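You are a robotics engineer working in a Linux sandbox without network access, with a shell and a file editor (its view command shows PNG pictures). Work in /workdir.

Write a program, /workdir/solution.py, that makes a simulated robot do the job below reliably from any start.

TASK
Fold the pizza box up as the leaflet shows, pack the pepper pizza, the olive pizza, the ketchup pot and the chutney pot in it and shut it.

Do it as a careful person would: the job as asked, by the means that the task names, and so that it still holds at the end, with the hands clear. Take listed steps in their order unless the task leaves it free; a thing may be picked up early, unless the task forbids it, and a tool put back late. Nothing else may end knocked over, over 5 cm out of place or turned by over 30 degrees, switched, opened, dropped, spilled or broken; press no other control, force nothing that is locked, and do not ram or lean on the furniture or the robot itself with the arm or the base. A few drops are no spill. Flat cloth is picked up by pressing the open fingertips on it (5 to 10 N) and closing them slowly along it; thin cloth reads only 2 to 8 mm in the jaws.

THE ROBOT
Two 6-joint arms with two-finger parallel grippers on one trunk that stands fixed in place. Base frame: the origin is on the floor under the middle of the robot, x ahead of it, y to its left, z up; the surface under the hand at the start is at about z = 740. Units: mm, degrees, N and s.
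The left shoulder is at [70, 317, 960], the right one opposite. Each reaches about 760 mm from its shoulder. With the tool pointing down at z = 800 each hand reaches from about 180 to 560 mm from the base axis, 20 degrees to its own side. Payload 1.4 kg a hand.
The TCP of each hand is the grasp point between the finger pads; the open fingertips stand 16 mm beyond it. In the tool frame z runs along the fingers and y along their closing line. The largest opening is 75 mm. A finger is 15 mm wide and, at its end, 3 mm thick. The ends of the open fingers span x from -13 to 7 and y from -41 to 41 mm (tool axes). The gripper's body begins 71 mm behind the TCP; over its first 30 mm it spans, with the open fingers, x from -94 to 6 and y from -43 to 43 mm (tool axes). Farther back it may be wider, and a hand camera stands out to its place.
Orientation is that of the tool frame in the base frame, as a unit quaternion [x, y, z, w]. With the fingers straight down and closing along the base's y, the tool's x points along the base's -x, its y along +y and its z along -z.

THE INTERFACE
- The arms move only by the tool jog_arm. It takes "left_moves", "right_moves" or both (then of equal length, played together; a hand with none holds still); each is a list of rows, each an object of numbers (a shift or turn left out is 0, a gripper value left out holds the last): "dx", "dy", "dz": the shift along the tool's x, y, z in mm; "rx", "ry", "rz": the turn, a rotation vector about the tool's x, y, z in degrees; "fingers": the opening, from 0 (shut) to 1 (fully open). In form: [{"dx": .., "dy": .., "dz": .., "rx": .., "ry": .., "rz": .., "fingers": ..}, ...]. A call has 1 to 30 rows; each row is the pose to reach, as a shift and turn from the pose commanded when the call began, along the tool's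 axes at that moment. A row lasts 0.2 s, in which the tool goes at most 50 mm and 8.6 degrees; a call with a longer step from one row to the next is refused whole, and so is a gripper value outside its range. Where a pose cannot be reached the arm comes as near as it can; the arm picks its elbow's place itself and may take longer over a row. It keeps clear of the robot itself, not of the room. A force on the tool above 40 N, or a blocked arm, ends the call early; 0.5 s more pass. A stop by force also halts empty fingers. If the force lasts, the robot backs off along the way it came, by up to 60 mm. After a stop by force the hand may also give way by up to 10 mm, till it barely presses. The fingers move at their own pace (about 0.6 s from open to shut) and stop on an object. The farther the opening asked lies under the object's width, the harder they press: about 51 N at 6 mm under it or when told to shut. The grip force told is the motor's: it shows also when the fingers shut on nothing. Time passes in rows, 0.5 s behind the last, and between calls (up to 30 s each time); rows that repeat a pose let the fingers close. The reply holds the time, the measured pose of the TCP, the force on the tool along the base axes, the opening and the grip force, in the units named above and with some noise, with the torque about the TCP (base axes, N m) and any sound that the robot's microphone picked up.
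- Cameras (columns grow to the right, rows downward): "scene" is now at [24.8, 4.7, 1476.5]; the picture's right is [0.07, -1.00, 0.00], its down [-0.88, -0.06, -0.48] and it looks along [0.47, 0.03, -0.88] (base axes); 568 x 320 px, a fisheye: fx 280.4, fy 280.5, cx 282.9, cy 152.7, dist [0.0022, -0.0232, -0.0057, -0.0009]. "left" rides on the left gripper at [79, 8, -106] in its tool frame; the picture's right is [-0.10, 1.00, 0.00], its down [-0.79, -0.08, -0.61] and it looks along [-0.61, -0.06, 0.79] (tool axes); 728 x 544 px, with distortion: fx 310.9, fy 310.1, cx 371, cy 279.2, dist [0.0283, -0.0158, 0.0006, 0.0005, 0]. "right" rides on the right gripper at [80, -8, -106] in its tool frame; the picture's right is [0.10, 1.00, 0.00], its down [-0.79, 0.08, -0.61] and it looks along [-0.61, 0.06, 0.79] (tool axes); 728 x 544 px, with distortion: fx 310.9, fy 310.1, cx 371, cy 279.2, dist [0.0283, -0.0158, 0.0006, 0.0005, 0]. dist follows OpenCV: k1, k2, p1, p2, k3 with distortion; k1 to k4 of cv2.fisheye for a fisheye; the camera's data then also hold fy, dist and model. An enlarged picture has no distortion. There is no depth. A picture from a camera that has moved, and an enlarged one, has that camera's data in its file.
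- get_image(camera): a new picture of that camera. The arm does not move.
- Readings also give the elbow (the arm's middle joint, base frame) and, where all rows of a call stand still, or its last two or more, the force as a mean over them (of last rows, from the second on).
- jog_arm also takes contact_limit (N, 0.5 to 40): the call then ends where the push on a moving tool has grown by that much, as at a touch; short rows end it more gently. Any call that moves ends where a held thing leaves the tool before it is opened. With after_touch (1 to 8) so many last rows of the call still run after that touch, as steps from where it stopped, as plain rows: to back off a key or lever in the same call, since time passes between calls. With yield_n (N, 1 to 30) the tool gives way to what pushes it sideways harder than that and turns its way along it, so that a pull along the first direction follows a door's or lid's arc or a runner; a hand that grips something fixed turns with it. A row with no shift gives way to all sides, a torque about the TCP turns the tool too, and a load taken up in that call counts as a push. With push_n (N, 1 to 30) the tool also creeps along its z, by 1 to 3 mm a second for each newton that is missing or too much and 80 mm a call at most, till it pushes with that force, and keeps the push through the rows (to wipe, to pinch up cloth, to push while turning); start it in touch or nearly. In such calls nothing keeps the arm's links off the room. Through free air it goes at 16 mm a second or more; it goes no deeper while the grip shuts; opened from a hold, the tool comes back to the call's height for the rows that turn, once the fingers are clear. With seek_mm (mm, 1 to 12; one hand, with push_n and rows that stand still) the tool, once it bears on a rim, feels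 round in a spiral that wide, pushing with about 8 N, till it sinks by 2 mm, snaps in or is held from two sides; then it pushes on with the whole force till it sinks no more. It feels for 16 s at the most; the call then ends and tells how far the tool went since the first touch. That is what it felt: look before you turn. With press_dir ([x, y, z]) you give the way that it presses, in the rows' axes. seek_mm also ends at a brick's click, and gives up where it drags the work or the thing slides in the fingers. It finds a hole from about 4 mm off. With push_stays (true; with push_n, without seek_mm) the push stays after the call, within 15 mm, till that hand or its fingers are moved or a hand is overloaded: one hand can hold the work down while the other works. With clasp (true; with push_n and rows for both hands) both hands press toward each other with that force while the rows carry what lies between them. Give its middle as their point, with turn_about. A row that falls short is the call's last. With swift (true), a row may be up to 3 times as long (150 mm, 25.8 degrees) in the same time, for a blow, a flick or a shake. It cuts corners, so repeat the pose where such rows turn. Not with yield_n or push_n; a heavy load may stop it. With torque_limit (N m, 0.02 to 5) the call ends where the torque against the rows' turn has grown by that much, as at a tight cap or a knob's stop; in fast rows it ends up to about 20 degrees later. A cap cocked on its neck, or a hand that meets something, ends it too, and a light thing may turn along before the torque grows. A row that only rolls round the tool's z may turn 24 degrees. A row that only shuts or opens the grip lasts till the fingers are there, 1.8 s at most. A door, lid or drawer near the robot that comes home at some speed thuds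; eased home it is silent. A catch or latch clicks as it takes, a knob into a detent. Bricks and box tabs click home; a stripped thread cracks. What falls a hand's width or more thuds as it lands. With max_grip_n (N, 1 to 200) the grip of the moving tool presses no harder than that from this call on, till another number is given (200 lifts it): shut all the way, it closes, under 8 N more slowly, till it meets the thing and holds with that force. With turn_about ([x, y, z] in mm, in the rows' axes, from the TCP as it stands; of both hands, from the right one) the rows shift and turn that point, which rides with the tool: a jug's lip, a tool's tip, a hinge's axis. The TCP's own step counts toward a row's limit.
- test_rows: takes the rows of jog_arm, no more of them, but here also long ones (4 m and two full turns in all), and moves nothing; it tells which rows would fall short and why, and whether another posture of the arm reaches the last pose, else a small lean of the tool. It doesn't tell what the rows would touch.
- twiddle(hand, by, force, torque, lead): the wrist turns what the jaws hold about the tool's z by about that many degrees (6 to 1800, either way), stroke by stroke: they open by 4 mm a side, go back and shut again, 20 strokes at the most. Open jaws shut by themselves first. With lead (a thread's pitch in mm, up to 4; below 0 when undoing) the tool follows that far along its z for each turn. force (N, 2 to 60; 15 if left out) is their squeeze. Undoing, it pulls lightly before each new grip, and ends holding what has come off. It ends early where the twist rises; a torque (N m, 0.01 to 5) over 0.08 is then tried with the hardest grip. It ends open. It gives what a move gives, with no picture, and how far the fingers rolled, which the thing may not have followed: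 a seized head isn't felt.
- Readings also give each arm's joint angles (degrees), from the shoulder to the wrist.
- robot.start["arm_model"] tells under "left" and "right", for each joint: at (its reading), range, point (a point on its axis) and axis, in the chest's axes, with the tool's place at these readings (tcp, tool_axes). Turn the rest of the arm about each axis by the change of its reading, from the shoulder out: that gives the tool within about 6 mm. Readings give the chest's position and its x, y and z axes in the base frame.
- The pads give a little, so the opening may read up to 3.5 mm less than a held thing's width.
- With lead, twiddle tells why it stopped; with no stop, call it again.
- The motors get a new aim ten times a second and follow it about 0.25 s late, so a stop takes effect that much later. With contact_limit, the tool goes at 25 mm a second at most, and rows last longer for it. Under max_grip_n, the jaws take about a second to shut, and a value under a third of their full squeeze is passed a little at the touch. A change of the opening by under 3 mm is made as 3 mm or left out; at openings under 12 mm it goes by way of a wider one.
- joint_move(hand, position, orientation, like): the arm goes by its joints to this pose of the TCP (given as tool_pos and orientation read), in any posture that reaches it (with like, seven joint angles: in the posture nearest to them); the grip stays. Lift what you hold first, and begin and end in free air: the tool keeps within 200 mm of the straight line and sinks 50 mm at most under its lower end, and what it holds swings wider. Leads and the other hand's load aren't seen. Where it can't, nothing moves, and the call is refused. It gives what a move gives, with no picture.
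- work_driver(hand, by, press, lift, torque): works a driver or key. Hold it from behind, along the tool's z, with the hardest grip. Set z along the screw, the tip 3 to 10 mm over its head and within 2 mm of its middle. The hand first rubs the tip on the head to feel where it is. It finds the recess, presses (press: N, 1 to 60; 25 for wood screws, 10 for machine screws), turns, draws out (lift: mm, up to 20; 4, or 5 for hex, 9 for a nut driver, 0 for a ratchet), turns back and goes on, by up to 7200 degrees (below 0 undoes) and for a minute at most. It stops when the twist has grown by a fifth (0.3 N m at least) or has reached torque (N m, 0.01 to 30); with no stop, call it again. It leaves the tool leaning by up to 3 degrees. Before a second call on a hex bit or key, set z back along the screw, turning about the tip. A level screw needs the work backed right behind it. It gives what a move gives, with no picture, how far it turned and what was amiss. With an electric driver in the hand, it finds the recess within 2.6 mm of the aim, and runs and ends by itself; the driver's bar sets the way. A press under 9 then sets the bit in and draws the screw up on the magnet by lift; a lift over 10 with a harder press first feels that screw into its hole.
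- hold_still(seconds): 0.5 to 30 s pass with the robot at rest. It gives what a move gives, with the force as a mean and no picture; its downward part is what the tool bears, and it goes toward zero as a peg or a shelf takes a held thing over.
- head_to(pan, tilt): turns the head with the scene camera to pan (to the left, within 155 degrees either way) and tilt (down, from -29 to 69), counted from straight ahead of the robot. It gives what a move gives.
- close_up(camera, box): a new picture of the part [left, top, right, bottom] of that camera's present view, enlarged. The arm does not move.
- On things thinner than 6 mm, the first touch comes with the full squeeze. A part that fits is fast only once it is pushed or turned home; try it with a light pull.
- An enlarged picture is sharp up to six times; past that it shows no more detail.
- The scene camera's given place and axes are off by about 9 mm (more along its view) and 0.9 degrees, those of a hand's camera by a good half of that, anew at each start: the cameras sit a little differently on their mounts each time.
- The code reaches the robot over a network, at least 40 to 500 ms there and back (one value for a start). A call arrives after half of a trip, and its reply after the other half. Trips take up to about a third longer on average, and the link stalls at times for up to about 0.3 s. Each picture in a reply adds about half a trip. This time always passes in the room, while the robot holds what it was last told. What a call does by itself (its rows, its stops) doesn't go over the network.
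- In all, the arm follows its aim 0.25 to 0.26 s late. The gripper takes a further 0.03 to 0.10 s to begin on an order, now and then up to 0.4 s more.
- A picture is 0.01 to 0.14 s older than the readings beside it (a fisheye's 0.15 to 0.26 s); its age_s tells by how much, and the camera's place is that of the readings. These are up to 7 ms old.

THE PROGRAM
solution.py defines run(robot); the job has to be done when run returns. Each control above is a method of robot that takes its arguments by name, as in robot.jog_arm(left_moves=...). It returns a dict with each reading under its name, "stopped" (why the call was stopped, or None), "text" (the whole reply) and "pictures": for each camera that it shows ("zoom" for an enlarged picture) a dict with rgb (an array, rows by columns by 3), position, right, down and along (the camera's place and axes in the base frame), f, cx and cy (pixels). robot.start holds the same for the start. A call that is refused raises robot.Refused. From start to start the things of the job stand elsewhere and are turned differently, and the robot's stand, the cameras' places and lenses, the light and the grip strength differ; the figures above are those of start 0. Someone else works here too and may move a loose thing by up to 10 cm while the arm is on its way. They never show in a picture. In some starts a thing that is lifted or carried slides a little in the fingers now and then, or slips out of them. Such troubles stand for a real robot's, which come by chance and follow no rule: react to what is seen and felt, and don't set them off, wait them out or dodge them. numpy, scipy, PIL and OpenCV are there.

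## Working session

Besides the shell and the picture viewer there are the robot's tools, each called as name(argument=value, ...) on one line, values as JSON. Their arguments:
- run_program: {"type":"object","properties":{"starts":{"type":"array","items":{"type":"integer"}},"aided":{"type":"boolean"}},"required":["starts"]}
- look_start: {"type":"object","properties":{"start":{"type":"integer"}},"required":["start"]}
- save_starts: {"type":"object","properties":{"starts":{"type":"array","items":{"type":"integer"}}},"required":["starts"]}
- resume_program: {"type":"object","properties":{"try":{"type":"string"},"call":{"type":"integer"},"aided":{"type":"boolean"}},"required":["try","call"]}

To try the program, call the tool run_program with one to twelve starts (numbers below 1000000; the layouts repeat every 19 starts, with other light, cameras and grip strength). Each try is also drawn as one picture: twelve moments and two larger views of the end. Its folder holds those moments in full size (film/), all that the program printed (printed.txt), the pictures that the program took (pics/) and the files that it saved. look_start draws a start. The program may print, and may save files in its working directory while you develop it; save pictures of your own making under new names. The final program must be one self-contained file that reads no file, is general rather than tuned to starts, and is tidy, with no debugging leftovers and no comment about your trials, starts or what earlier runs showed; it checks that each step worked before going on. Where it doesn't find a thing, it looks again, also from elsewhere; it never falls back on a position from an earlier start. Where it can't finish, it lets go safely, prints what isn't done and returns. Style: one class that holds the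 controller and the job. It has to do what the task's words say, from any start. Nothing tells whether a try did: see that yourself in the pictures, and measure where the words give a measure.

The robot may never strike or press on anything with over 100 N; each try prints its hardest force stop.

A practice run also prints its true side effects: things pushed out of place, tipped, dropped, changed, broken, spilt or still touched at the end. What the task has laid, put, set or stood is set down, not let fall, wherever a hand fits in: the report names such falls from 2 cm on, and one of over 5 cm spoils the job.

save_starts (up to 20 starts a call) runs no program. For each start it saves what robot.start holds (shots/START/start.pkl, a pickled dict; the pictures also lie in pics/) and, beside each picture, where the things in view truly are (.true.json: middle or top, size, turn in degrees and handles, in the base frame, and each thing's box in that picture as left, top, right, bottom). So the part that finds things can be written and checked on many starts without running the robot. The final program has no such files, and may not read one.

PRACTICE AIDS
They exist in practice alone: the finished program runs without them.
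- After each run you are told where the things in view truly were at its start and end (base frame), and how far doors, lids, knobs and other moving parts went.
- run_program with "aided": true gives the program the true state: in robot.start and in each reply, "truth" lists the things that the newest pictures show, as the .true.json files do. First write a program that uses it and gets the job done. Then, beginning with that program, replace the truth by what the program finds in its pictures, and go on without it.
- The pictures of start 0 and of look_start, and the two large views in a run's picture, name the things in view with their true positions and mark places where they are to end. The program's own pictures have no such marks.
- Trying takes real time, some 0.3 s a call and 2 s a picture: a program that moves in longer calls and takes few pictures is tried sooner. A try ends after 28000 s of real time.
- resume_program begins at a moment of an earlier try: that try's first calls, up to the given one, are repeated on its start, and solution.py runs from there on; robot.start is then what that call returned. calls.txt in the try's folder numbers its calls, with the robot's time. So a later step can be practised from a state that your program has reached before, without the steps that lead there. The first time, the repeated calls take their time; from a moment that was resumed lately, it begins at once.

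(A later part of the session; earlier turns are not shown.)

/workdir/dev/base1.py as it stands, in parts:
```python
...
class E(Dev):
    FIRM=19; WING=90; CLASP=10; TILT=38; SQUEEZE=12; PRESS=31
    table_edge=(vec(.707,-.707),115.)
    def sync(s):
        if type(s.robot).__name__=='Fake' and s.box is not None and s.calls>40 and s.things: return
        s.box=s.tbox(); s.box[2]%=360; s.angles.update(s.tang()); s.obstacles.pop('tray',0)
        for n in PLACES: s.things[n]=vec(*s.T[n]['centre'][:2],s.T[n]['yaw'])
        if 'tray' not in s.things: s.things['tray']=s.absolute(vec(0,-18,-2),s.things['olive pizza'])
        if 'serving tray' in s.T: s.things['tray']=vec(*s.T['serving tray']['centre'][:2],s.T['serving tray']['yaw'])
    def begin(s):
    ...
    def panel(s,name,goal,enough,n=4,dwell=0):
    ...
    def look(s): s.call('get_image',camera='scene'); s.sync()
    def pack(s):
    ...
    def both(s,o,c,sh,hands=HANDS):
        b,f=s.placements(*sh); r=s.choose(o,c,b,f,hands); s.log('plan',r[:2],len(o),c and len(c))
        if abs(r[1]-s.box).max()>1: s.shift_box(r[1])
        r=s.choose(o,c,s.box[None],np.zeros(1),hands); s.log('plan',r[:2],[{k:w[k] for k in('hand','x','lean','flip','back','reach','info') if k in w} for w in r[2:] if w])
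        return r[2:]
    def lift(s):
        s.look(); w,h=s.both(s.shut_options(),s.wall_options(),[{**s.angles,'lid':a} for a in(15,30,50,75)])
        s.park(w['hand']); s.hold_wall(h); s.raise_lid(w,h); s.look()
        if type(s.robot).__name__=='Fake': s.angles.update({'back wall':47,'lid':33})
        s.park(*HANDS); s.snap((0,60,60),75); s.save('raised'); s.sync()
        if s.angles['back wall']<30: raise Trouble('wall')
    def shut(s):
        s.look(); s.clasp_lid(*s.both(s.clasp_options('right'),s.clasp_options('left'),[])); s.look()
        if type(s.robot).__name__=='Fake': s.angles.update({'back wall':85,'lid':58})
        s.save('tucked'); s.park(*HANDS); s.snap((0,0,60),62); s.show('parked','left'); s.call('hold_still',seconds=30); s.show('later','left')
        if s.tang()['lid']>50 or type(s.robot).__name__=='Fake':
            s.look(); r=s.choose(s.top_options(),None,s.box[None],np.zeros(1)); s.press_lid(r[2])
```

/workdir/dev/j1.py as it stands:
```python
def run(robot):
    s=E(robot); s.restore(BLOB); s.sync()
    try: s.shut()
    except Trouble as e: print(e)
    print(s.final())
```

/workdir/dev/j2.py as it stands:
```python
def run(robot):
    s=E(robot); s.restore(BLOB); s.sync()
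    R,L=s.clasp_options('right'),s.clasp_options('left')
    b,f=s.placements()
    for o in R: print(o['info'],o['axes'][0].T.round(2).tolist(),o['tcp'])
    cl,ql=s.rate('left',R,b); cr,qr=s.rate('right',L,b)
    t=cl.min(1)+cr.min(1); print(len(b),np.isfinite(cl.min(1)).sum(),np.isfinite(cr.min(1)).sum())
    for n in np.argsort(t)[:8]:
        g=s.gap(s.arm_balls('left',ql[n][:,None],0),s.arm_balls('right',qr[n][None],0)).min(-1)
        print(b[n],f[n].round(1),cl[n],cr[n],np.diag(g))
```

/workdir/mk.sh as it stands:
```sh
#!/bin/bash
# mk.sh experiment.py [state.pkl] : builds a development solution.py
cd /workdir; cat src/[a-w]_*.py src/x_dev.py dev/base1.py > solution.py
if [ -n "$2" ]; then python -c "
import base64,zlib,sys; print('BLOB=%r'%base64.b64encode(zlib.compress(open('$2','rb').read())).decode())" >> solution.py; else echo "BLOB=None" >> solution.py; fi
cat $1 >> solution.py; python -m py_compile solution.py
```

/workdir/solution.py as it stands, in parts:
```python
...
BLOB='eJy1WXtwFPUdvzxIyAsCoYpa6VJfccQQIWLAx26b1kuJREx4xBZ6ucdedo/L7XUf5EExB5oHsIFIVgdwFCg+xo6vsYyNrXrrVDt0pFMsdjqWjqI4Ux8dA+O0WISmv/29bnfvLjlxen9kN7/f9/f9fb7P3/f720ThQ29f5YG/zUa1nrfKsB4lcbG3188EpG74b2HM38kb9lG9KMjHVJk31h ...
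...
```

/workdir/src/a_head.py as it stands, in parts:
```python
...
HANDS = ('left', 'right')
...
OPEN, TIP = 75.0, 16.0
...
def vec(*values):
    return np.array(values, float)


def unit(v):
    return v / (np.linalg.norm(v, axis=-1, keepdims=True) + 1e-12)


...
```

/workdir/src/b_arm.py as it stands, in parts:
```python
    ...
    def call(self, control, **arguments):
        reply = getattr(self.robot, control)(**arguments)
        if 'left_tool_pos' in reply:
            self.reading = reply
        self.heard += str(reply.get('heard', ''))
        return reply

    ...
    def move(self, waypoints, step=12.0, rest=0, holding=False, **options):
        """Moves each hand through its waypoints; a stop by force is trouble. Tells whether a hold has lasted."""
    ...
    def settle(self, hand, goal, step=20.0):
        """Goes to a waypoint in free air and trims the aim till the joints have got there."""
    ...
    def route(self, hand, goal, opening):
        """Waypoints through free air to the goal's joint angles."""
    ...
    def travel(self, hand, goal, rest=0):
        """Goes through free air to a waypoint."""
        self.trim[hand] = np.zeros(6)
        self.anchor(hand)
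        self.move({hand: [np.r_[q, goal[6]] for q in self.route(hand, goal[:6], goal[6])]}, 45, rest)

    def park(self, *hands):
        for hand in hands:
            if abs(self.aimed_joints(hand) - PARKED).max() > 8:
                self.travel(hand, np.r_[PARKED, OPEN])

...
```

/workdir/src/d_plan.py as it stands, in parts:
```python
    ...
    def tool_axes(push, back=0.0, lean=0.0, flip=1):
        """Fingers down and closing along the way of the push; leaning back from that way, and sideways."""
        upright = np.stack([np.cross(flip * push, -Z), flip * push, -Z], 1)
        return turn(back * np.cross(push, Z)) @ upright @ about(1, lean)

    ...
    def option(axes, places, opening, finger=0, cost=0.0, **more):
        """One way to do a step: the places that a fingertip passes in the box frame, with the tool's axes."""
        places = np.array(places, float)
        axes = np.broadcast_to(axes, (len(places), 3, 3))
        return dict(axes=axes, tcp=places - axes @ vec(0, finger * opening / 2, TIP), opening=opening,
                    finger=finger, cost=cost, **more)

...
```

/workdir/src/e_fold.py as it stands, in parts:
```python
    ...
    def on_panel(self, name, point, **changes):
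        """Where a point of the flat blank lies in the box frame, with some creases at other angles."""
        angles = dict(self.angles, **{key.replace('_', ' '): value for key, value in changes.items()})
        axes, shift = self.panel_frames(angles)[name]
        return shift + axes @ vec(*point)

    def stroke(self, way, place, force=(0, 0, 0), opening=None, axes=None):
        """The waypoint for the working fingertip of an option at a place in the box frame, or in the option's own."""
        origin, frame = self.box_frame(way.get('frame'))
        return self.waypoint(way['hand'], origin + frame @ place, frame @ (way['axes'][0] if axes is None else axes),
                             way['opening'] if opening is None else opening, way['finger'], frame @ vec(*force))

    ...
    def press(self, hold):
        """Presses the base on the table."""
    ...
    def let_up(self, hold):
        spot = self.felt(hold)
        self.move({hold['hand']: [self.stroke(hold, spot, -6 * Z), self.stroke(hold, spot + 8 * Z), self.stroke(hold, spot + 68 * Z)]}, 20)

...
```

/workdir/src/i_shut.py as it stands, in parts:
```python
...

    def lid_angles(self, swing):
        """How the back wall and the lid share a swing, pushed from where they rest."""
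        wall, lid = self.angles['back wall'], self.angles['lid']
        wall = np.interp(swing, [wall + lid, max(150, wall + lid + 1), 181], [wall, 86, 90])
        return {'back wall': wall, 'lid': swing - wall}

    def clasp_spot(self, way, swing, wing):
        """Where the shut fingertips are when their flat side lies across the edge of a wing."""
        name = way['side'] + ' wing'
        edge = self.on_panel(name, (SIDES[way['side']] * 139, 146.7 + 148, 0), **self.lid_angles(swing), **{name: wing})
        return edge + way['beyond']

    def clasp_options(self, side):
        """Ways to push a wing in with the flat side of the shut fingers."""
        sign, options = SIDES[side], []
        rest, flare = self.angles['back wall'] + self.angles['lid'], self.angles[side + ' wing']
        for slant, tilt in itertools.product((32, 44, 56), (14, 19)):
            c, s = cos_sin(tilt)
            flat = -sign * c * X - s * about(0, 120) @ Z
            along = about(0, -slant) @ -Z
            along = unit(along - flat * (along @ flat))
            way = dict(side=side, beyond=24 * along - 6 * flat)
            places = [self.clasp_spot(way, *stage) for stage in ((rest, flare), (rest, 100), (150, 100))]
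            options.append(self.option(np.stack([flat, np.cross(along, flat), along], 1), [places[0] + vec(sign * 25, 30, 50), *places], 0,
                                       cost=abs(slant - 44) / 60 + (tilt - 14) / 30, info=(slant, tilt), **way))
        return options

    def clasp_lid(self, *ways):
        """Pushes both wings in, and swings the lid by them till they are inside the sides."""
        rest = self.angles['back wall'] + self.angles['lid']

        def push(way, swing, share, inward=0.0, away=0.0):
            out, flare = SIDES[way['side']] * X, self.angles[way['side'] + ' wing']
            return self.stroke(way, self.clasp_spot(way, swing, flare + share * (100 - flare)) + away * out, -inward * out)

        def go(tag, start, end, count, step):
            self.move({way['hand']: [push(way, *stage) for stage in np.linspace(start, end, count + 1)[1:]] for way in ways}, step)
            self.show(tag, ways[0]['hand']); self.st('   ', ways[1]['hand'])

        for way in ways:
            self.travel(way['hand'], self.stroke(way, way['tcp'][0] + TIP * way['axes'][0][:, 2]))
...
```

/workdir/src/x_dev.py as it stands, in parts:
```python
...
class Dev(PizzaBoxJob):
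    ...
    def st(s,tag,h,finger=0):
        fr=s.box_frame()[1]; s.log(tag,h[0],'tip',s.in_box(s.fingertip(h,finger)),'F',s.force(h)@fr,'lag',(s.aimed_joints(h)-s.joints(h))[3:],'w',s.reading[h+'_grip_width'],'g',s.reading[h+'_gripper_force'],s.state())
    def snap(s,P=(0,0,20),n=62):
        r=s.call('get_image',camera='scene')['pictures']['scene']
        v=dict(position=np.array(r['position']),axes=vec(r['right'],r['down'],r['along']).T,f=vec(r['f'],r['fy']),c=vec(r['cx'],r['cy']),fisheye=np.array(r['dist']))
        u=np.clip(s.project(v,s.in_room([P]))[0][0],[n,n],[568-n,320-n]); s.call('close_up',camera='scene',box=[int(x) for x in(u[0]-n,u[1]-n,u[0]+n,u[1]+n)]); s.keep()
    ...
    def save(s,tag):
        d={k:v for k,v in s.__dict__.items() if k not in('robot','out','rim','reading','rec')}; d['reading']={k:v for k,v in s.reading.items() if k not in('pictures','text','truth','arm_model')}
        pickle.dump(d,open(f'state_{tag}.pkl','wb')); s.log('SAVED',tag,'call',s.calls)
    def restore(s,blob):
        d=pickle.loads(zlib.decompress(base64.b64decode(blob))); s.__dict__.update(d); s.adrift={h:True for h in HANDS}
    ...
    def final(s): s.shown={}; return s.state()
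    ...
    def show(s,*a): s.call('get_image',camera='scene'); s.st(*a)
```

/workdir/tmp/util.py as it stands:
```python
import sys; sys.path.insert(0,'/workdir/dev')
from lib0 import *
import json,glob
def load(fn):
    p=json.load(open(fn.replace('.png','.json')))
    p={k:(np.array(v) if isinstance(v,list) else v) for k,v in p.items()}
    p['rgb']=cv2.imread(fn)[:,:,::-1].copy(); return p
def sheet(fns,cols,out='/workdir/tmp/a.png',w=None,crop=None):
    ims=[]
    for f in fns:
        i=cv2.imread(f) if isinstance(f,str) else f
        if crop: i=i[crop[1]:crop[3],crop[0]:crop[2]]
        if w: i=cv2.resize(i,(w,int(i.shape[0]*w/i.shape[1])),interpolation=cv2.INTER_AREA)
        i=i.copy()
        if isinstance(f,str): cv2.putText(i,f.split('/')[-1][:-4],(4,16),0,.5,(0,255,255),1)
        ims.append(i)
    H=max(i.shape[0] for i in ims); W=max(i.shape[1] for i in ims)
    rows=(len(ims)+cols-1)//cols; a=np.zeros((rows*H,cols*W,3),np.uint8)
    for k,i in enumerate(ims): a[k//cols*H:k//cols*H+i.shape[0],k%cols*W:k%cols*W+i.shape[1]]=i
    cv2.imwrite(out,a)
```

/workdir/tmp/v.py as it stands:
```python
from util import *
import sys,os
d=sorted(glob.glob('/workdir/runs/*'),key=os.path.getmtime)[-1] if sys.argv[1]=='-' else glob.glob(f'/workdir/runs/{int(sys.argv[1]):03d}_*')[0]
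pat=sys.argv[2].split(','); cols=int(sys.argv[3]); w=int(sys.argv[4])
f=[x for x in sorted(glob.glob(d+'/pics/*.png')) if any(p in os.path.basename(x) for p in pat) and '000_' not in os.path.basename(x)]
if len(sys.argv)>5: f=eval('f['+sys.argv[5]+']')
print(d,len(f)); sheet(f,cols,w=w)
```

```bash
cd /workdir && python - <<'E'
s=open('src/i_shut.py').read()
s=s.replace("for slant, tilt in itertools.product((32, 44, 56), (14, 19)):","for slant, tilt, flip in itertools.product((22, 32, 42), (38, 44), (1, -1)):")
s=s.replace("""            along = unit(along - flat * (along @ flat))
            way = dict(side=side, beyond=24 * along - 6 * flat)""","""            along = unit(along - flat * (along @ flat))
            way = dict(side=side, beyond=18 * along - 7 * flat)""")
s=s.replace("np.stack([flat, np.cross(along, flat), along], 1)","np.stack([flip * np.cross(flat, along), flip * flat, along], 1)")
s=s.replace("cost=abs(slant - 44) / 60 + (tilt - 14) / 30, info=(slant, tilt)","cost=abs(slant - 42) / 60 + (44 - tilt) / 30, info=(slant, tilt, flip)")
open('src/i_shut.py','w').write(s)
E
./mk.sh dev/j2.py runs/059_start8/state_raised.pkl; cd tmp; python fake.py 8 | cut -c1-220 | grep -v '^ \['
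```

```text
(22, 38, 1) [[-0.43, -0.84, 0.34], [-0.79, 0.53, 0.31], [-0.44, -0.13, -0.89]] [[153.7 133.7 234.5]
(22, 38, -1) [[0.43, 0.84, -0.34], [0.79, -0.53, -0.31], [-0.44, -0.13, -0.89]] [[153.7 133.7 234.5]
(22, 44, 1) [[-0.51, -0.8, 0.32], [-0.72, 0.6, 0.35], [-0.47, -0.05, -0.88]] [[153.2 133.4 234.2]
(22, 44, -1) [[0.51, 0.8, -0.32], [0.72, -0.6, -0.35], [-0.47, -0.05, -0.88]] [[153.2 133.4 234.2]
(32, 38, 1) [[-0.34, -0.8, 0.5], [-0.79, 0.53, 0.31], [-0.51, -0.29, -0.81]] [[153.6 133.4 234.7]
(32, 38, -1) [[0.34, 0.8, -0.5], [0.79, -0.53, -0.31], [-0.51, -0.29, -0.81]] [[153.6 133.4 234.7]
(32, 44, 1) [[-0.41, -0.77, 0.48], [-0.72, 0.6, 0.35], [-0.56, -0.2, -0.8]] [[153.  133.1 234.4]
(32, 44, -1) [[0.41, 0.77, -0.48], [0.72, -0.6, -0.35], [-0.56, -0.2, -0.8]] [[153.  133.1 234.4]
(42, 38, 1) [[-0.23, -0.72, 0.65], [-0.79, 0.53, 0.31], [-0.57, -0.44, -0.69]] [[153.5 133.1 234.9]
(42, 38, -1) [[0.23, 0.72, -0.65], [0.79, -0.53, -0.31], [-0.57, -0.44, -0.69]] [[153.5 133.1 234.9]
(42, 44, 1) [[-0.29, -0.71, 0.64], [-0.72, 0.6, 0.35], [-0.63, -0.36, -0.68]] [[152.8 132.8 234.6]
(42, 44, -1) [[0.29, 0.71, -0.64], [0.72, -0.6, -0.35], [-0.63, -0.36, -0.68]] [[152.8 132.8 234.6]
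179 127 39
[389.  28. 124.] 2.2 [inf 0.5 inf 0.3 inf 0.4 inf 0.2 inf 0.2 inf 0. ] [2.1 inf inf inf 0.4 inf 0.5 inf 0.2 inf 0.  inf] [150.5 150.5 144.8 144.8 173.5 173.5 171.4 171.4 175.2 175.2 173.5 173.5]
[389. -62. 109.] 2.8 [inf 0.5 inf 0.3 inf 0.4 inf 0.2 inf 0.2 inf 0. ] [0.6 inf 1.3 inf 0.4 inf 0.2 inf 0.2 inf 0.  inf] [150.5 150.5 144.8 144.8 173.5 173.5 171.4 171.4 175.2 175.2 173.5 173.5]
[449. -32. 109.] 2.6 [inf 0.5 inf 0.3 inf 0.4 inf 0.2 inf 0.2 inf 0. ] [0.6 inf inf inf 0.4 inf 0.2 inf 0.2 inf 0.  inf] [150.5 150.5 144.8 144.8 173.5 173.5 171.4 171.4 175.2 175.2 173.5 173.5]
[449.  -2. 109.] 2.4 [inf 0.5 inf 0.3 inf 0.4 inf 0.2 inf 0.2 inf 0. ] [2.4 inf inf inf 0.4 inf 0.2 inf 0.2 inf 0.  inf] [150.5 150.5 144.8 144.8 173.5 173.5 171.4 171.4 175.2 175.2 173.5 173.5]
[419.  28. 124.] 2.1 [inf 0.5 inf 0.3 inf 0.4 inf 0.2 inf 0.2 inf 0. ] [inf inf inf inf 0.4 inf inf inf 0.2 inf 0.  inf] [150.5 150.5 144.8 144.8 173.5 173.5 169.4 171.4 175.2 175.2 173.5 173.5]
[419.  58. 124.] 2.0 [inf 0.5 inf 0.3 inf 0.4 inf 0.2 inf 0.2 inf 0. ] [inf inf inf inf 3.3 inf inf inf 0.2 inf 0.  inf] [150.5 150.5 144.8 144.8 173.5 173.5 167.6 171.4 175.2 175.2 173.5 173.5]
[419. -32. 109.] 2.6 [inf 0.5 inf 0.3 inf 0.4 inf 0.2 inf 0.2 inf 0. ] [0.5 inf 0.9 inf 0.4 inf 0.2 inf 0.2 inf 0.  inf] [150.5 150.5 144.8 144.8 173.5 173.5 171.4 171.4 175.2 175.2 173.5 173.5]
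[419. -62. 109.] 2.7 [inf 0.5 inf 0.3 inf 0.4 inf 0.2 inf 0.2 inf 0. ] [0.6 inf 1.9 inf 0.4 inf 0.2 inf 0.2 inf 0.  inf] [150.5 150.5 144.8 144.8 173.5 173.5 171.4 171.4 175.2 175.2 173.5 173.5]
```

```bash
cd /workdir && sed -i 's/(44 - tilt) \/ 30/(tilt - 38) \/ 10/; s/abs(slant - 42) \/ 60/abs(slant - 42) \/ 20/' src/i_shut.py && ./mk.sh dev/j1.py runs/059_start8/state_raised.pkl; cd tmp; python fake.py 8 | cut -c1-220
```

```text
[930 1683s] plan (np.float64(1.9683281572999747), array([449.,  58., 124.])) 12 12
[938 1696s] plan (np.float64(0.0), array([449.,  58., 124.])) [{'hand': 'left', 'info': (42, 38, -1)}, {'hand': 'right', 'info': (42, 38, 1)}]
[996 1750s] later l tip [  0.  -43.4 104.1] F [ 2.9 -2.7  1.5] lag [ 0.  0. -0.] w 2.5 g 0.0  box[479. 118. 154.]
BW=48 LBE=88 LS=91 L=38 LW=56 RFE=90 RBE=87 RS=90 RW=52 FW=89 WT=86 LFE=90 IW=93 F=96 box[479. 118. 154.]
```

resume_program(try="059_start8", call=929, aided=true)

```text
start 8: the program ran to its end; ended at 1780 s after 58 calls; force stops 0; side effects: none; picture: runs/062_start8/film.png
truly, at the start (base frame, mm): pizza box middle [340.0, -9.0, 741.0], turned 137.0 degrees; pepper pizza middle [720.0, -13.0, 755.0], turned 178.0 degrees; pizza box inside top [338.0, -10.0, 743.0], turned 137.0 degrees; olive pizza middle [719.0, 73.0, 755.0], turned -178.0 degrees; ketchup pot middle [757.0, 181.0, 760.0], turned -180.0 degrees; chutney pot middle [681.0, 181.0, 760.0], turned -180.0 degrees; pizza box back wall middle [256.0, -98.0, 741.0], turned to -0.0 degrees (shut 90.0, open 0.0); pizza box left back ear middle [349.0, -184.0, 741.0], turned to 0.0 degrees (shut 90.0, open 0.0); pizza box left side middle [432.0, -96.0, 741.0], turned to 0.0 degrees (shut 90.0, open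 0.0); pizza box lid middle [177.0, -183.0, 741.0], turned to 0.0 degrees (shut 90.0, open 0.0); pizza box left lid wing middle [259.0, -265.0, 741.0], turned to 0.0 degrees (shut 90.0, open 0.0); pizza box right front ear middle [331.0, 167.0, 741.0], turned to -0.0 degrees (shut 90.0, open 0.0); pizza box right back ear middle [164.0, -11.0, 741.0], turned to 0.0 degrees (shut 90.0, open 0.0); pizza box right side middle [247.0, 77.0, 741.0], turned to 0.0 degrees (shut 90.0, open 0.0); pizza box right lid wing middle [89.0, -106.0, 741.0], turned to 0.0 degrees (shut 90.0, open 0.0); box leaflet middle [530.0, -304.0, 873.0], turned -144.0 degrees
truly, at the end (base frame, mm): pizza box middle [459.0, 55.0, 741.0], turned 124.0 degrees; olive pizza middle [500.0, 60.0, 754.0], turned 124.0 degrees; ketchup pot middle [393.0, 90.0, 759.0], turned 94.0 degrees; chutney pot middle [452.0, 134.0, 759.0], turned -177.0 degrees
truly, parts that move: pizza box back wall turns from 90 (shut) to 0 (open) degrees: -0 at the start, -0 to 47.9 on the way, 45.2 at the end; pizza box left back ear turns from 90 (shut) to 0 (open) degrees: 0 at the start, 0 to 0 on the way, 0 at the end; pizza box left side turns from 90 (shut) to 0 (open) degrees: 0 at the start, 0 to 91.3 on the way, 91.3 at the end; pizza box lid turns from 90 (shut) to 0 (open) degrees: 0 at the start, 0 to 38.4 on the way, 37.2 at the end; pizza box left lid wing turns from 90 (shut) to 0 (open) degrees: 0 at the start, 0 to 57 on the way, 57 at the end; pizza box right front ear turns from 90 (shut) to 0 (open) degrees: -0 at the start, -0 to 89.6 on the way, 89.6 at the end; pizza box right back ear turns from 90 (shut) to 0 (open) degrees: 0 at the start, 0 to 87.1 on the way, 85.9 at the end; pizza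 box right side turns from 90 (shut) to 0 (open) degrees: 0 at the start, 0 to 90.1 on the way, 89 at the end
BW=45 LBE=88 LS=91 L=37 LW=57 RFE=90 RBE=86 RS=89 RW=52 FW=89 WT=86 LFE=90 IW=93 F=96 box[459.  55. 124.]
```

```bash
cd /workdir; tmp/l 62; cd tmp && python v.py 62 zoom 4 400
```

```text
930 plan ((1.9683281572999747), ([449., 58., 124])) 12 12
941 slid l [101.4 53.8 32.6] F [5.1 5.7 1.5] w 2.4 g 24.8 box[459 56 124] tilt1
943 slid to [449 58 124] [459 56 124]
943 plan ((0.19127184980570908), ([459., 56., 124])) [{'hand': 'left', 'info': (42, 38, -1)}, {'hand': 'right', 'info': (42, 38, 1)}]
957 SAVED beside call 957
959 touch l [115.6 101 173.9] F [3.1 -0.3 -0.8] w 0.0 g 8.5 BW=45 box[459 56 123]
959 r [-109 98.4 172.5] F [-5.1 -7.4 0.4] w 0.0 g 40.1
961 half l [87.5 76.1 185.8] F [4.5 3.7 -1.8] w 0.0 g 8.5 box[459 55 124]
961 r [-87.7 80.7 176.6] F [3 8.1 -0.7] w 0.0 g 40.4
963 clasp l [56.6 53 196.5] F [5.4 2.8 -1.4] w 0.0 g 8.6
963 r [-61.2 61.9 176.8] F [1.8 5.7 0.3] w 0.0 g 40.5
967 120 l [59.1 -8.3 166.7] F [4.5 3.2 0] w 0.0 g 8.7
967 r [-58.2 -0.8 151] F [3.7 9.9 -0.8] w 0.0 g 40.3
969 135 l [60.5 -39 135.3] F [4.4 4.2 0.7] w 0.0 g 8.5
969 r [-56.2 -30.6 121.9] F [3.9 12.8 -0.6] w 0.0 g 40.1
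973 152 l [60.4 -64.1 93.4] F [3.2 4.9 2.6] w 0.0 g 8.2
973 r [-54.9 -51.7 79.5] F [3.1 13.9 1.4] w 0.0 g 40.0
975 free l [105.8 -63.2 70.8] F [-4 -4.2 -4.5] w 0.0 g 8.2
975 r [-106.4 -64.2 68.2] F [1 3.9 -0.4] w 0.0 g 39.7
979 let go l [129.1 -63.3 145.7] F [-1.1 1 -3.9] w 0.0 g 8.6
980 SAVED tucked call 980
985 parked l [573.2 22.2 265] F [1.1 -1.4 -0.5] w 75.1 g 0.0
987 later l [573.3 22.3 265.5] F [-0 -0.6 0.3] w 75.1 g 0.1

/workdir/runs/062_start8 6
```

View /workdir/tmp/a.png

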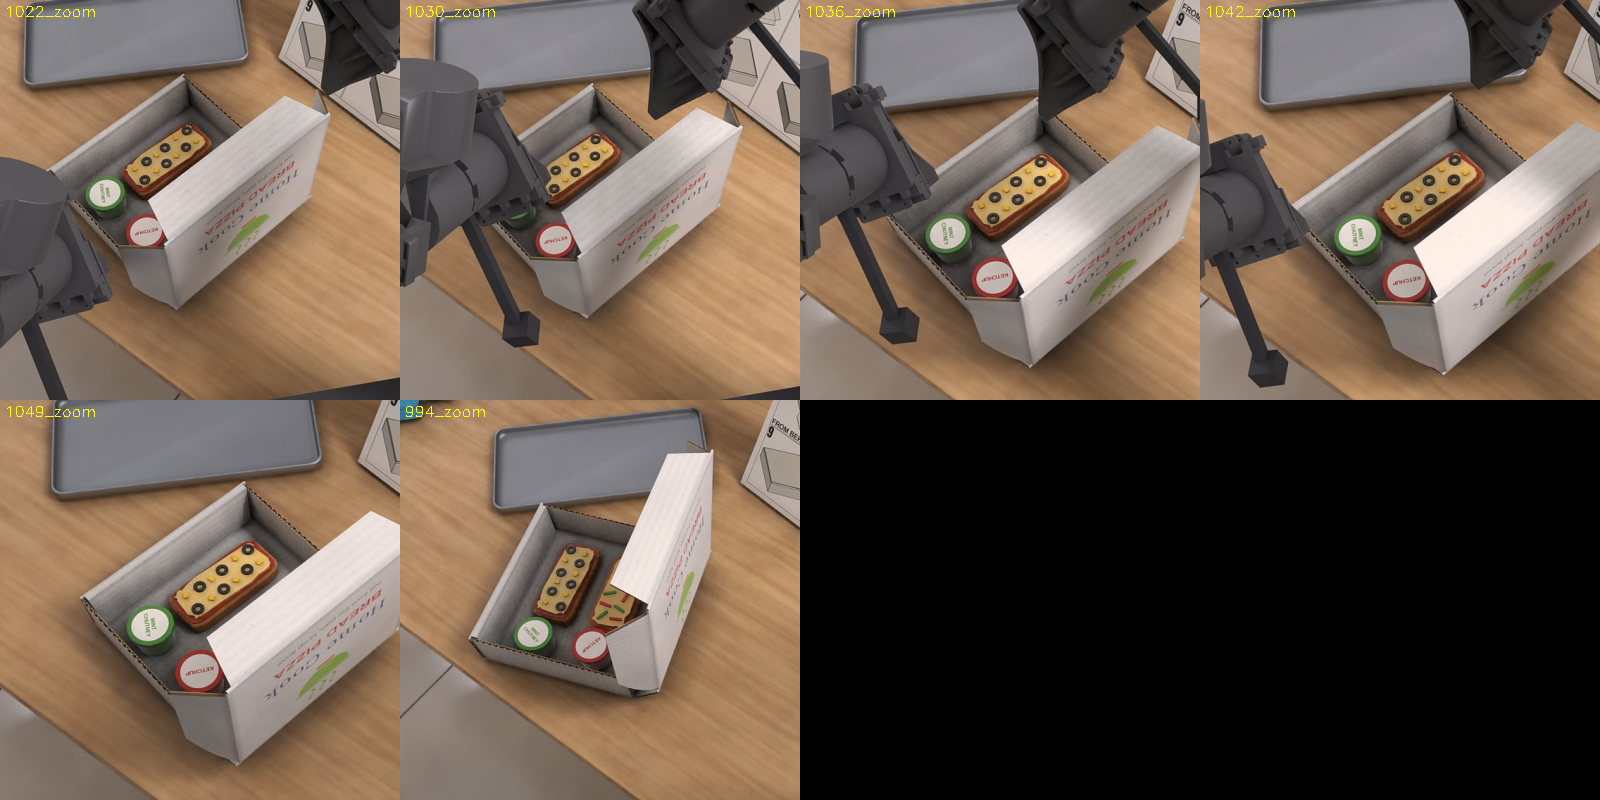

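```bash
cd /workdir
for r in 034 035 036 037 053 055 057 058; do echo $r $(grep SAVED runs/${r}_start8/log.txt | awk '{print $4":"$6}'); done; cat dev/g7.py; cat dev/h6.py dev/h7.py 2>/dev/null | head -40; tmp/l 57 | tail -22; cat src/h_pack.py
```

```text
034 front:390 left_back_ear:426 right_back_ear:466
035 right_back_ear:466
036
037 flap:588 left_wing:640 right_wing:725
053 left_wing:892 right_wing:910 packed:910 caged:918 crease:939 upright:964 tucked:983 home:995 lowered:1014
055 flap:929 packed:929 caged:941 crease:963 upright:987 high:1000 lowered:1011
057 high:998 tucked:1016 home:1024 lowered:1028
058 flap:620 left_wing:687 right_wing:780 packed:900 crease:947 raised:967
def run(robot):
    s=E(robot); s.restore(BLOB)
    try: s.ear('right back ear')
    except Trouble as e: print('TROUBLE',e)
    print(s.final())
def run(robot):
    s=E(robot); s.restore(BLOB); s.box=vec(465,73,150)
    try: s.lower_lid(s.w,s.h,vec(0,0,0))
    except Trouble as e: print(e)
    s.save('lowered'); print(s.final())
def run(robot):
    s=E(robot); s.restore(BLOB); s.sync()
    s.panel('flap',168,98,n=3,dwell=10)
    o=s.shut_options(); c=s.wall_options(); sh=[{**s.angles,'lid':a} for a in(15,30,50,75)]
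    b,f=s.placements(*sh); r=s.choose(o,c,b,f,['right']); s.log('plan',r[:2])
    if abs(r[1]-s.box).max()>1: s.shift_box(r[1])
    s.save('packed')
    r=s.choose(o,c,s.box[None],np.zeros(1),['right']); w=r[2]; h=r[3]; s.log('plan',r[:2],{k:r[2][k] for k in('hand','x','lean','flip','back')},h['spots'][0],h['axes'][0][:,2])
    s.park(w['hand']); s.w=w; s.h=h
    s.hold_wall(h); s.save('caged')
    try: s.raise_lid(w,h)
    except Trouble as e: print(e)
    s.save('lowered'); print(s.final())
980 off r [-1.7 200.6 31.8] F [-3.2 -2.7 -4] w 0.0 g 44.4 BW=47 LBE=88 RBE=87 box[465 72 150]
996 high r [-1.2 184.8 132.6] F [1 -0.7 -4.6] w 0.0 g 44.6
998 SAVED high call 998
1000 lid (40, 108, 1, 58) r [3.1 111.3 156.9] F [5.4 4.8 0.6] w 0.0 g 44.3 BW=58 L=37
1002 lid (47, 106, 2, 74) r [1.3 55.3 148.7] F [4.4 6.6 0.7] w 0.0 g 44.4 BW=72 L=48
1004 lid (54, 104, 3, 90) r [0.3 14 119.7] F [5 7.9 1.5] w 0.0 g 44.0 BW=85 LBE=89 L=57
1008 lid (66, 104, 3, 90) r [2.8 5.7 99.9] F [4.9 8.6 1.9] w 0.0 g 44.5 BW=90 L=63
1010 lid (76, 104, 3, 90) r [4 -0.7 90.9] F [0.1 9.8 12.5] w 0.0 g 44.2 L=66 RW=90 box[466 76 150]
1014 lid (82, 104, 4, 90) r [6.4 -6.4 88.8] F [0.1 13.4 19.3] w 0.0 g 44.4 RW=88 box[467 81 150]
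1016 SAVED tucked call 1016
1018 home 3 r [3.6 -3.9 58] F [0.4 -0.6 4.2] w 0.0 g 44.0 L=88 box[467 80 150]
1020 home 8 r [2.2 -1 51] F [0.7 -0.3 5.5] w 0.0 g 44.2 L=92 box[466 80 150]
1022 home 14 r [2.7 -0.2 48.7] F [1.6 0 8.5] w 0.0 g 44.7
1024 SAVED home call 1024
1026 released r [1.2 9 106.5] F [-5.2 -8.1 -1.9] w 0.0 g 44.6 BW=84 L=66 box[465 76 150]
1028 SAVED lowered call 1028


    # ---------------------------------------------------------------- packing

    @staticmethod
    def relative(pose, frame):
        """A pose on the table (x, y, turn), seen from another."""
        return np.r_[(pose[:2] - frame[:2]) @ about(2, frame[2])[:2, :2], pose[2] - frame[2]]

    @staticmethod
    def absolute(pose, frame):
        return np.r_[frame[:2] + about(2, frame[2])[:2, :2] @ pose[:2], frame[2] + pose[2]]

    def loose_things(self):
        """The things that aren't in the box."""
        return [name for name, pose in self.things.items() if name == 'tray' or abs(self.relative(pose, self.box)[:2]).max() > 90]

    def grasp_options(self, name):
        """Ways to hold a pizza or a pot, in its own frame."""
        middle, depth, opening, step = (18, 7, 70, 180) if name.endswith('pizza') else (29, 12, 66, 30)
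        options = []
        for roll, lean in itertools.product(range(0, 360, step), range(-30, 31, 10)):
            axes = about(2, roll) @ self.tool_axes(Y, 0, lean)
            place = middle * Z + axes @ vec(2, 0, depth)
            options.append(self.option(axes, [place + 70 * Z, place], opening, cost=(lean / 35) ** 2, spot=place, lean=lean))
        return options

    def rim_options(self):
        """Ways to hold the tray by its rim, in its own frame."""
        spots = [(sign * 73, y, -sign * X) for sign in (1, -1) for y in (-115, -37, 61)]
        spots += [(x, sign * 148, -sign * Y) for sign in (1, -1) for x in (-45, 0, 45)]
        things = {name: self.relative(pose, self.things['tray']) for name, pose in self.things.items()}
        balls, options = self.hand_balls(26), []
        for (x, y, inward), back, lean, flip in itertools.product(spots, (0, 18), (-32, -16, 0, 16, 32), (1, -1)):
            place, axes = vec(x, y, 6 + abs(lean) / 12), self.tool_axes(inward, back, lean, flip)
            middles = place + (balls[:, :3] - TIP * Z) @ axes.T + TABLE * Z
            room = (self.things_distance(middles, ['tray'], things) - balls[:, 3]).min()
            if room > 0:
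                cost = (lean / 60) ** 2 + back / 40 + self.tightness(room, 0, 10) / 3
                options.append(self.option(axes, [place + 55 * Z, place], 26, cost=cost, spot=place))
        return options

    def tray_outline(self, trays):
        x, y = np.meshgrid(np.linspace(-75, 75, 5), np.linspace(-150, 150, 9))
        origin, frame = self.box_frame(trays)
        return origin[..., None, :] + np.c_[x.ravel(), y.ravel(), np.full(x.size, 2)] @ np.swapaxes(frame, -1, -2)

    def plan_packing(self, names):
        """Where the box and the tray have to stand for one hand to reach both, and how it holds the tray."""
        tray = self.things['tray']
        steps = np.arange(-240, 241, 30.0)
        moves = np.array(list(itertools.product(steps, steps, (-25, 0, 25))))
        moves = moves[np.argsort(np.hypot(moves[:, 0], moves[:, 1]) + abs(moves[:, 2]))[:500]]
        for share in (1, 0.6, 0.3):
            outline = self.tray_outline(tray + share * moves)
            room = np.minimum(self.room_distance(outline), self.table_room(outline) + 30).min(-1)
            moves = moves[room >= min(room[0] - 2 + 10 * share, 12)]
        boxes, fares = self.placements()
        slots = [self.option(about(2, roll) @ self.tool_axes(Y, 0, lean), [(*place, z) for place in PLACES.values() for z in (12, 90)], 70, cost=(lean / 35) ** 2)
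                 for roll in (0, 180) for lean in (-10, 0, 10)]
        rims, plans = self.rim_options(), []
        for hand in HANDS:
            tray_cost = moves.any(1) * 2.5 + np.hypot(moves[:, 0], moves[:, 1]) / 120 + abs(moves[:, 2]) / 50
            for name in names:
                pose = self.relative(self.things[name], tray)
                carried = (abs(pose[:2]) < [75, 150]).all()
                poses = np.array([self.absolute(pose, tray + carried * move) for move in moves])
                tray_cost = tray_cost + self.rate(hand, self.grasp_options(name)[::1 if name.endswith('pizza') else 2], poses, ())[0].min(1)
            rim_cost, q = self.rate(hand, rims, tray + moves, ())
            rim_cost = np.where(abs(q[:, :, 1, 5] - q[0, :, 1, 5]) < 90, np.maximum(rim_cost, rim_cost[0]), np.inf)
            tray_cost[1:] += rim_cost[1:].min(1)
            box_cost = self.rate(hand, slots, boxes)[0].min(1) + fares
            chosen = np.argsort(box_cost)[:150]
            origin, frame = self.box_frame(boxes[chosen])
            for m in np.argsort(tray_cost)[:40]:
                outline = self.tray_outline(tray + vec(0.5, 1)[:, None] * moves[m]).reshape(-1, 3)
                room = self.card_distance((outline - origin[:, None]) @ frame, self.angles).min(1) if m else np.full(len(chosen), 99)
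                total = tray_cost[m] + box_cost[chosen] + self.tightness(room, 12, 35)
                plans.append((total.min(), boxes[chosen[total.argmin()]], tray + moves[m], dict(rims[rim_cost[m].argmin()], hand=hand)))
        return min(plans, key=lambda plan: plan[0])

    def draw_tray(self, way, goal):
        """Slides the tray by its rim."""
        hand, place, start = way['hand'], way['spot'], self.things['tray']

        def hold(tray, opening, height=0.0):
            return self.stroke(dict(way, frame=tray), place + height * Z, opening=opening)

        self.park(OTHER[hand])
        self.travel(hand, hold(start, 26, 55))
        self.settle(hand, hold(start, 26, 18))
        self.settle(hand, hold(start, 26), 6)
        self.move({hand: [hold(start, 0)]}, rest=6, max_grip_n=40)
        self.st('rim', hand)
        held = self.reading[hand + '_grip_width'] > 0.8
        if held:
            self.move({hand: [hold(tray, 0, 1) for tray in np.linspace(start, goal, 16)]}, 8, rest=2)
            for name, pose in self.things.items():
                if (abs(self.relative(pose, start)[:2]) < [75, 150]).all():
                    self.things[name] = self.absolute(self.relative(pose, start), goal)
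        end = self.things['tray']
        self.move({hand: [hold(end, 18, 1)] * 3 + [hold(end, 18, 55)]}, 15)
        return held

    def snugness(self, hand, q, opening, skip):
        """The cost of how near the hand comes to the card and to other things."""
        middles, radii = self.arm_balls(hand, q, opening)
        distance = np.minimum(self.things_distance(middles, skip), self.card_distance(self.in_box(middles), self.angles, ['base']))
        return self.tightness((distance - radii).min((-1, -2)), -1, 8) / 2

    def plan_carry(self, name):
        """The grasp for a thing, and its pose in the box."""
        options = self.grasp_options(name)
        turns = (0, 180) if name.endswith('pizza') else range(0, 360, 30)
        poses = np.array([self.things[name]] + [self.absolute(vec(*PLACES[name], angle), self.box) for angle in turns])
        plans = []
        for hand in HANDS:
            cost, q = self.rate(hand, options, poses, ())
            cost[0] += self.snugness(hand, q[0], options[0]['opening'], [name, 'tray'])
            cost[1:] += self.snugness(hand, q[1:], options[0]['opening'] - 10, [name])
            total = cost[0] + cost[1:] + abs(q[1:, :, 0, 5] - q[0, :, 0, 5]) / 300
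            slot, best = np.unravel_index(total.argmin(), total.shape)
            plans.append((total[slot, best], dict(options[best], hand=hand), poses[1 + slot]))
        return min(plans, key=lambda plan: plan[0])

    def carry(self, name, way, goal):
        """Puts a thing into the box. Tells whether the hand kept it all the way."""
        hand, place, start = way['hand'], way['spot'], self.things[name]
        width = SIZES[name.split()[-1]][1]

        def hold(pose, opening, height=0.0):
            return self.stroke(dict(way, frame=pose), place + height * Z, opening=opening)

        def holding():
            return width - 15 < self.reading[hand + '_grip_width'] < width + 8

        self.park(OTHER[hand])
        self.travel(hand, hold(start, way['opening'], 70))
        self.settle(hand, hold(start, way['opening'], 30))
        self.settle(hand, hold(start, way['opening']), 8)
        self.move({hand: [hold(start, 0)]}, rest=12, max_grip_n=3 if name.endswith('pizza') else 6)
        self.st('grasp', hand)
        if not holding():
            self.move({hand: [hold(start, way['opening'])] * 3 + [hold(start, way['opening'], 70)]})
            return False
        ends = hold(start, 0, 68), hold(goal, 0, 68)
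        between = np.linspace(*ends, 12)
        position, axes, _ = self.chain(hand, between[:, :6])
        level = axes[0] @ np.eye(3)
        rows = []
        for tcp, tool in zip(np.linspace(position[0], position[-1], 12), axes):
            swing = np.degrees(np.arctan2(np.cross(level[:, 1], tool[:, 1])[2], level[:, 1] @ tool[:, 1]))
            rows.append(np.r_[self.solve(hand, tcp, about(2, swing) @ level), 0])
        kept = self.move({hand: rows}, 16, holding=True) and holding()
        if kept:
            self.settle(hand, hold(goal, 0, 40))
            kept = self.move({hand: [hold(goal, 0, -1)]}, 5, rest=2, holding=True) and holding()
        self.st('set', hand)
        here = np.r_[self.aimed_joints(hand), width + 10]
        self.move({hand: [here] * 4})
        self.anchor(hand)
        position, axes = self.pose(hand)
        self.move({hand: [np.r_[self.solve(hand, position + height * Z, axes), width + 10] for height in (15, 40, 70)]}, 15)
        if kept:
            self.things[name] = goal
        return kept
```

```bash
cd /workdir && cp src/i_shut.py dev/i_shut_paddle.py && python - <<'E'
s=open('src/i_shut.py').read()
i=s.index('    def lid_angles')
new='''    def lid_angles(self, swing):
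        """How the back wall and the lid share a swing, pushed from where they rest."""
        wall, lid = self.angles['back wall'], self.angles['lid']
        wall = np.interp(swing, [min(wall + lid, 140), 143, 153], [wall, 85, 90])
        return {'back wall': wall, 'lid': swing - wall}

    def on_lid(self, x, swing, reach=126.0):
        return self.on_panel('lid', (x, 146.7 + reach, -1), **self.lid_angles(swing))

    def tuck_options(self):
        """Ways to lower the lid with one finger and to tuck its flap in with the other."""
        rest, options = self.angles['back wall'] + self.angles['lid'], []
        for x, lean, flip in itertools.product((-25, 0, 25), range(-30, 31, 10), (1, -1)):
            start, low = self.on_lid(x, rest - 12), self.on_lid(x, 160)
            axes = [self.tool_axes(-Y, back, lean, flip) for back in (34, 34, 32, -14, 12)]
            options.append(self.option(axes, [start + vec(0, 30, 40), start, low, self.on_lid(x, 172, 110), self.on_lid(x, 180, 112)], OPEN, -flip,
                                       (lean / 35) ** 2 + abs(x) / 60, x=x, lean=lean, flip=flip))
        return options

    def post_options(self):
        """Ways to stand the shut fingers on the table, against the back wall."""
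        return [self.option(self.tool_axes(-Y, 17, lean, flip), [(0, 135, 80), (0, 107, 0)], 0, cost=(lean / 40) ** 2,
                            spot=vec(0, 107, 0), foot=vec(0, 107, 0), lean=lean, flip=flip)
                for lean, flip in itertools.product(range(-30, 31, 10), (1, -1))]

    def shut_lid(self, way, post):
        hand, x, flare = way['hand'], way['x'], self.angles['flap']
        rest = self.angles['back wall'] + self.angles['lid']

        def tool(back):
            return self.tool_axes(-Y, back, way['lean'], way['flip'])

        def lower(swing, back=33, opening=0.0, reach=126.0, shift=(0, 0, 0), down=0.0):
            return self.stroke(way, self.on_lid(x, swing, reach) + shift, -down * Z, opening, tool(back))

        def tuck(swing, flap, back, force):
            place = self.on_panel('flap', (x, 329.5 + 28, 0), flap=flap, **self.lid_angles(swing))
            return self.stroke(dict(way, finger=way['flip']), place, force * Y, OPEN, tool(back))

        def go(tag, rows, step):
            self.move({hand: rows}, step)
            self.show(tag, hand, way['finger']); self.st('   outer', hand, -way['finger'])

        self.travel(hand, lower(rest - 12, shift=(0, 30, 40)))
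        self.settle(hand, lower(rest - 12))
        go('120', [lower(swing) for swing in np.linspace(rest - 12, 120, 6)], 12)
        go('145', [lower(swing, down=1) for swing in np.linspace(120, 145, 5)], 10)
        go('160', [lower(swing, down=1.5) for swing in np.linspace(145, 160, 4)], 8)
        self.snap((0, -30, 70), 60)
        go('open', [lower(160, 33, opening) for opening in (15, 30, 45, 60, OPEN)] + [lower(160, back, OPEN) for back in (25, 15, 5, 0)], 8)
        spot = post['spot'] + x * X
        self.travel(post['hand'], self.stroke(post, spot + vec(0, 28, 80)))
        self.settle(post['hand'], self.stroke(post, spot + vec(0, 14, 14)))
        self.press(dict(post, spot=spot))
        self.snap((0, -30, 70), 60)
        self.save('posted')
        go('half', [tuck(*stage) for stage in np.linspace((161, flare, -1, 0), (162, 85, -4, 5), 5)], 6)
        go('in', [tuck(*stage) for stage in np.linspace((162, 85, -4, 5), (163, 110, -8, self.TUCK), 5)], 6)
        self.snap((0, -60, 70), 50)
        go('down', [tuck(*stage) for stage in np.linspace((163, 110, -8, self.TUCK), (172, 106, -14, self.TUCK), 6)], 5)
        go('eased', [tuck(*stage) for stage in np.linspace((172, 106, -14, self.TUCK), (171, 80, -10, 0), 4)], 6)
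        self.snap((0, -60, 60), 50)
        go('rolled', [lower(172, back, OPEN, 118, down=2) for back in (-4, 4, 12)], 6)
        go('home', [lower(swing, 12, OPEN, 118, down=down) for swing, down in ((175, 4), (178, 7), (181, 10), (182, 12))], 4)
        go('let go', [lower(180, 12, OPEN, 118, (0, 0, height)) for height in (0, 15, 70)], 12)
        self.let_up(post)
'''
open('src/i_shut.py','w').write(s[:i]+new)
b=open('dev/base1.py').read()
b=b.replace('CLASP=10','TUCK=10')
k=b.index('    def shut(s):')
b=b[:k]+'''    def shut(s):
        s.look(); w,p=s.both(s.tuck_options(),s.post_options(),[]); s.park(p['hand']); s.shut_lid(w,p); s.look()
        if type(s.robot).__name__=='Fake': s.angles.update({'back wall':90,'lid':90})
        s.save('tucked'); s.park(*HANDS); s.snap((0,0,60),62); s.show('parked','left'); s.call('hold_still',seconds=30); s.show('later','left')
'''
open('dev/base1.py','w').write(b)
E
cat > dev/k1.py <<'E'
def run(robot):
    s=E(robot); s.restore(BLOB); s.sync()
    try:
        s.panel('flap',116,56,n=5)
        for side in ('left','right'): s.panel(side+' wing',166,94,n=6,dwell=10)
        if type(robot).__name__=='Fake': s.angles.update({'flap':60,'left wing':97,'right wing':97})
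        s.pack(); s.lift(); s.shut()
    except Trouble as e: print(e)
    print(s.final())
E
sed -i "s/^PLACES = .*/PLACES = {'pepper pizza': (-24, 42), 'olive pizza': (-24, -30), 'ketchup pot': (59, 42), 'chutney pot': (59, -30)}/" src/a_head.py
./mk.sh dev/k1.py runs/035_start8/state_right_back_ear.pkl; cd tmp; time python fake.py 8 | cut -c1-220
```

```text
[477 928s] plan 0.16 right {'flip': 1, 'lean': 15} x [1.  0.  0.3] z [ 0.3  0.  -1. ] hold None cpu 0.6
[554 1034s] plan 0.0 right {'flip': 1, 'lean': 0} x [0. 1. 0.] z [ 0.  0. -1.] hold None cpu 0.0
[653 1172s] plan 0.12 right {'flip': -1, 'lean': 15} x [0.  1.  0.3] z [ 0.   0.3 -1. ] hold None cpu 0.5
[743 1310s] plan 7.336416667206238 [366. -23. 122.] [ 569.  181. -180.] [ 719.   91. -180.] left
[764 1355s] plan pepper pizza 0.7786827579518797 left -20 [-24.  42.   0.]
[777 1386s] plan olive pizza 0.7561790696399132 left -20 [-24. -30.   0.]
[790 1415s] plan ketchup pot 0.6884584817412059 left -20 [59. 42.  0.]
[804 1447s] plan chutney pot 0.06738685521249599 left 0 [ 59. -30.  30.]
[831 1498s] plan (np.float64(2.89660287657841), array([486., 127., 152.])) 126 42
[839 1514s] plan (np.float64(0.428227968086468), array([486., 127., 152.])) [{'hand': 'right', 'x': 0, 'lean': 12, 'flip': 1, 'back': 44}, {'hand': 'left', 'lean': -12, 'flip': -1}]
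[888 1577s] plan (np.float64(5.685418142316656), array([486., 127., 122.])) 42 14
[896 1590s] plan (np.float64(3.9854181423166555), array([486., 127., 122.])) [{'hand': 'left', 'x': 25, 'lean': -30, 'flip': 1}, {'hand': 'right', 'lean': 10, 'flip': 1}]
[948 1652s] later l tip [526.1 104.8 266.2] F [-3.1 -1.  -3.9] lag [ 0.  0. -0.] w 75.0 g 0.1  box[426. -83. 107.]
LBE=86 LS=92 RFE=90 RBE=85 RS=90 FW=90 WT=81 LFE=90 IW=98 box[426. -83. 107.]
real	0m7.699s
user	0m7.135s
sys	0m0.395s
```

resume_program(try="035_start8", call=466, aided=true)

```text
start 8: the program ran to its end; ended at 1794 s after 514 calls; force stops 0; side effects: none; picture: runs/063_start8/film.png
truly, at the start (base frame, mm): pizza box middle [340.0, -9.0, 741.0], turned 137.0 degrees; pepper pizza middle [720.0, -13.0, 755.0], turned 178.0 degrees; pizza box inside top [338.0, -10.0, 743.0], turned 137.0 degrees; olive pizza middle [719.0, 73.0, 755.0], turned -178.0 degrees; ketchup pot middle [757.0, 181.0, 760.0], turned -180.0 degrees; chutney pot middle [681.0, 181.0, 760.0], turned -180.0 degrees; pizza box back wall middle [256.0, -98.0, 741.0], turned to -0.0 degrees (shut 90.0, open 0.0); pizza box left back ear middle [349.0, -184.0, 741.0], turned to 0.0 degrees (shut 90.0, open 0.0); pizza box left side middle [432.0, -96.0, 741.0], turned to 0.0 degrees (shut 90.0, open 0.0); pizza box lid middle [177.0, -183.0, 741.0], turned to 0.0 degrees (shut 90.0, open 0.0); pizza box left lid wing middle [259.0, -265.0, 741.0], turned to 0.0 degrees (shut 90.0, open 0.0); pizza box right front ear middle [331.0, 167.0, 741.0], turned to -0.0 degrees (shut 90.0, open 0.0); pizza box right back ear middle [164.0, -11.0, 741.0], turned to 0.0 degrees (shut 90.0, open 0.0);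 pizza box right side middle [247.0, 77.0, 741.0], turned to 0.0 degrees (shut 90.0, open 0.0); pizza box right lid wing middle [89.0, -106.0, 741.0], turned to 0.0 degrees (shut 90.0, open 0.0); box leaflet middle [530.0, -304.0, 873.0], turned -144.0 degrees
truly, at the end (base frame, mm): pizza box middle [489.0, 88.0, 741.0], turned 122.0 degrees; pepper pizza middle [466.0, 54.0, 754.0], turned 122.0 degrees; pizza box inside top [488.0, 87.0, 743.0], turned 122.0 degrees; olive pizza middle [530.0, 88.0, 754.0], turned 122.0 degrees; ketchup pot middle [423.0, 125.0, 759.0], turned 122.0 degrees; chutney pot middle [485.0, 162.0, 759.0], turned 159.0 degrees
truly, parts that move: pizza box back wall turns from 90 (shut) to 0 (open) degrees: -0 at the start, -0.9 to 90.8 on the way, 87.7 at the end; pizza box left back ear turns from 90 (shut) to 0 (open) degrees: 0 at the start, -36.1 to 146 on the way, 89.5 at the end; pizza box left side turns from 90 (shut) to 0 (open) degrees: 0 at the start, 0 to 150 on the way, 91.3 at the end; pizza box lid turns from 90 (shut) to 0 (open) degrees: 0 at the start, -0.1 to 94.4 on the way, 94.4 at the end; pizza box left lid wing turns from 90 (shut) to 0 (open) degrees: 0 at the start, 0 to 172 on the way, 102.8 at the end; pizza box right front ear turns from 90 (shut) to 0 (open) degrees: -0 at the start, -17.6 to 144.1 on the way, 89.6 at the end; pizza box right back ear turns from 90 (shut) to 0 (open) degrees: 0 at the start, -17.6 to 144 on the way, 89.6 at the end; pizza box right side turns from 90 (shut) to 0 (open) degrees: 0 at the start, 0 to 142.9 on the way, 89.6 at the end
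BW=88 LBE=90 LS=91 L=94 LW=103 RFE=90 RBE=90 RS=90 RW=99 FW=89 WT=87 LFE=90 IW=92 F=85 box[489.  88. 122.]
```

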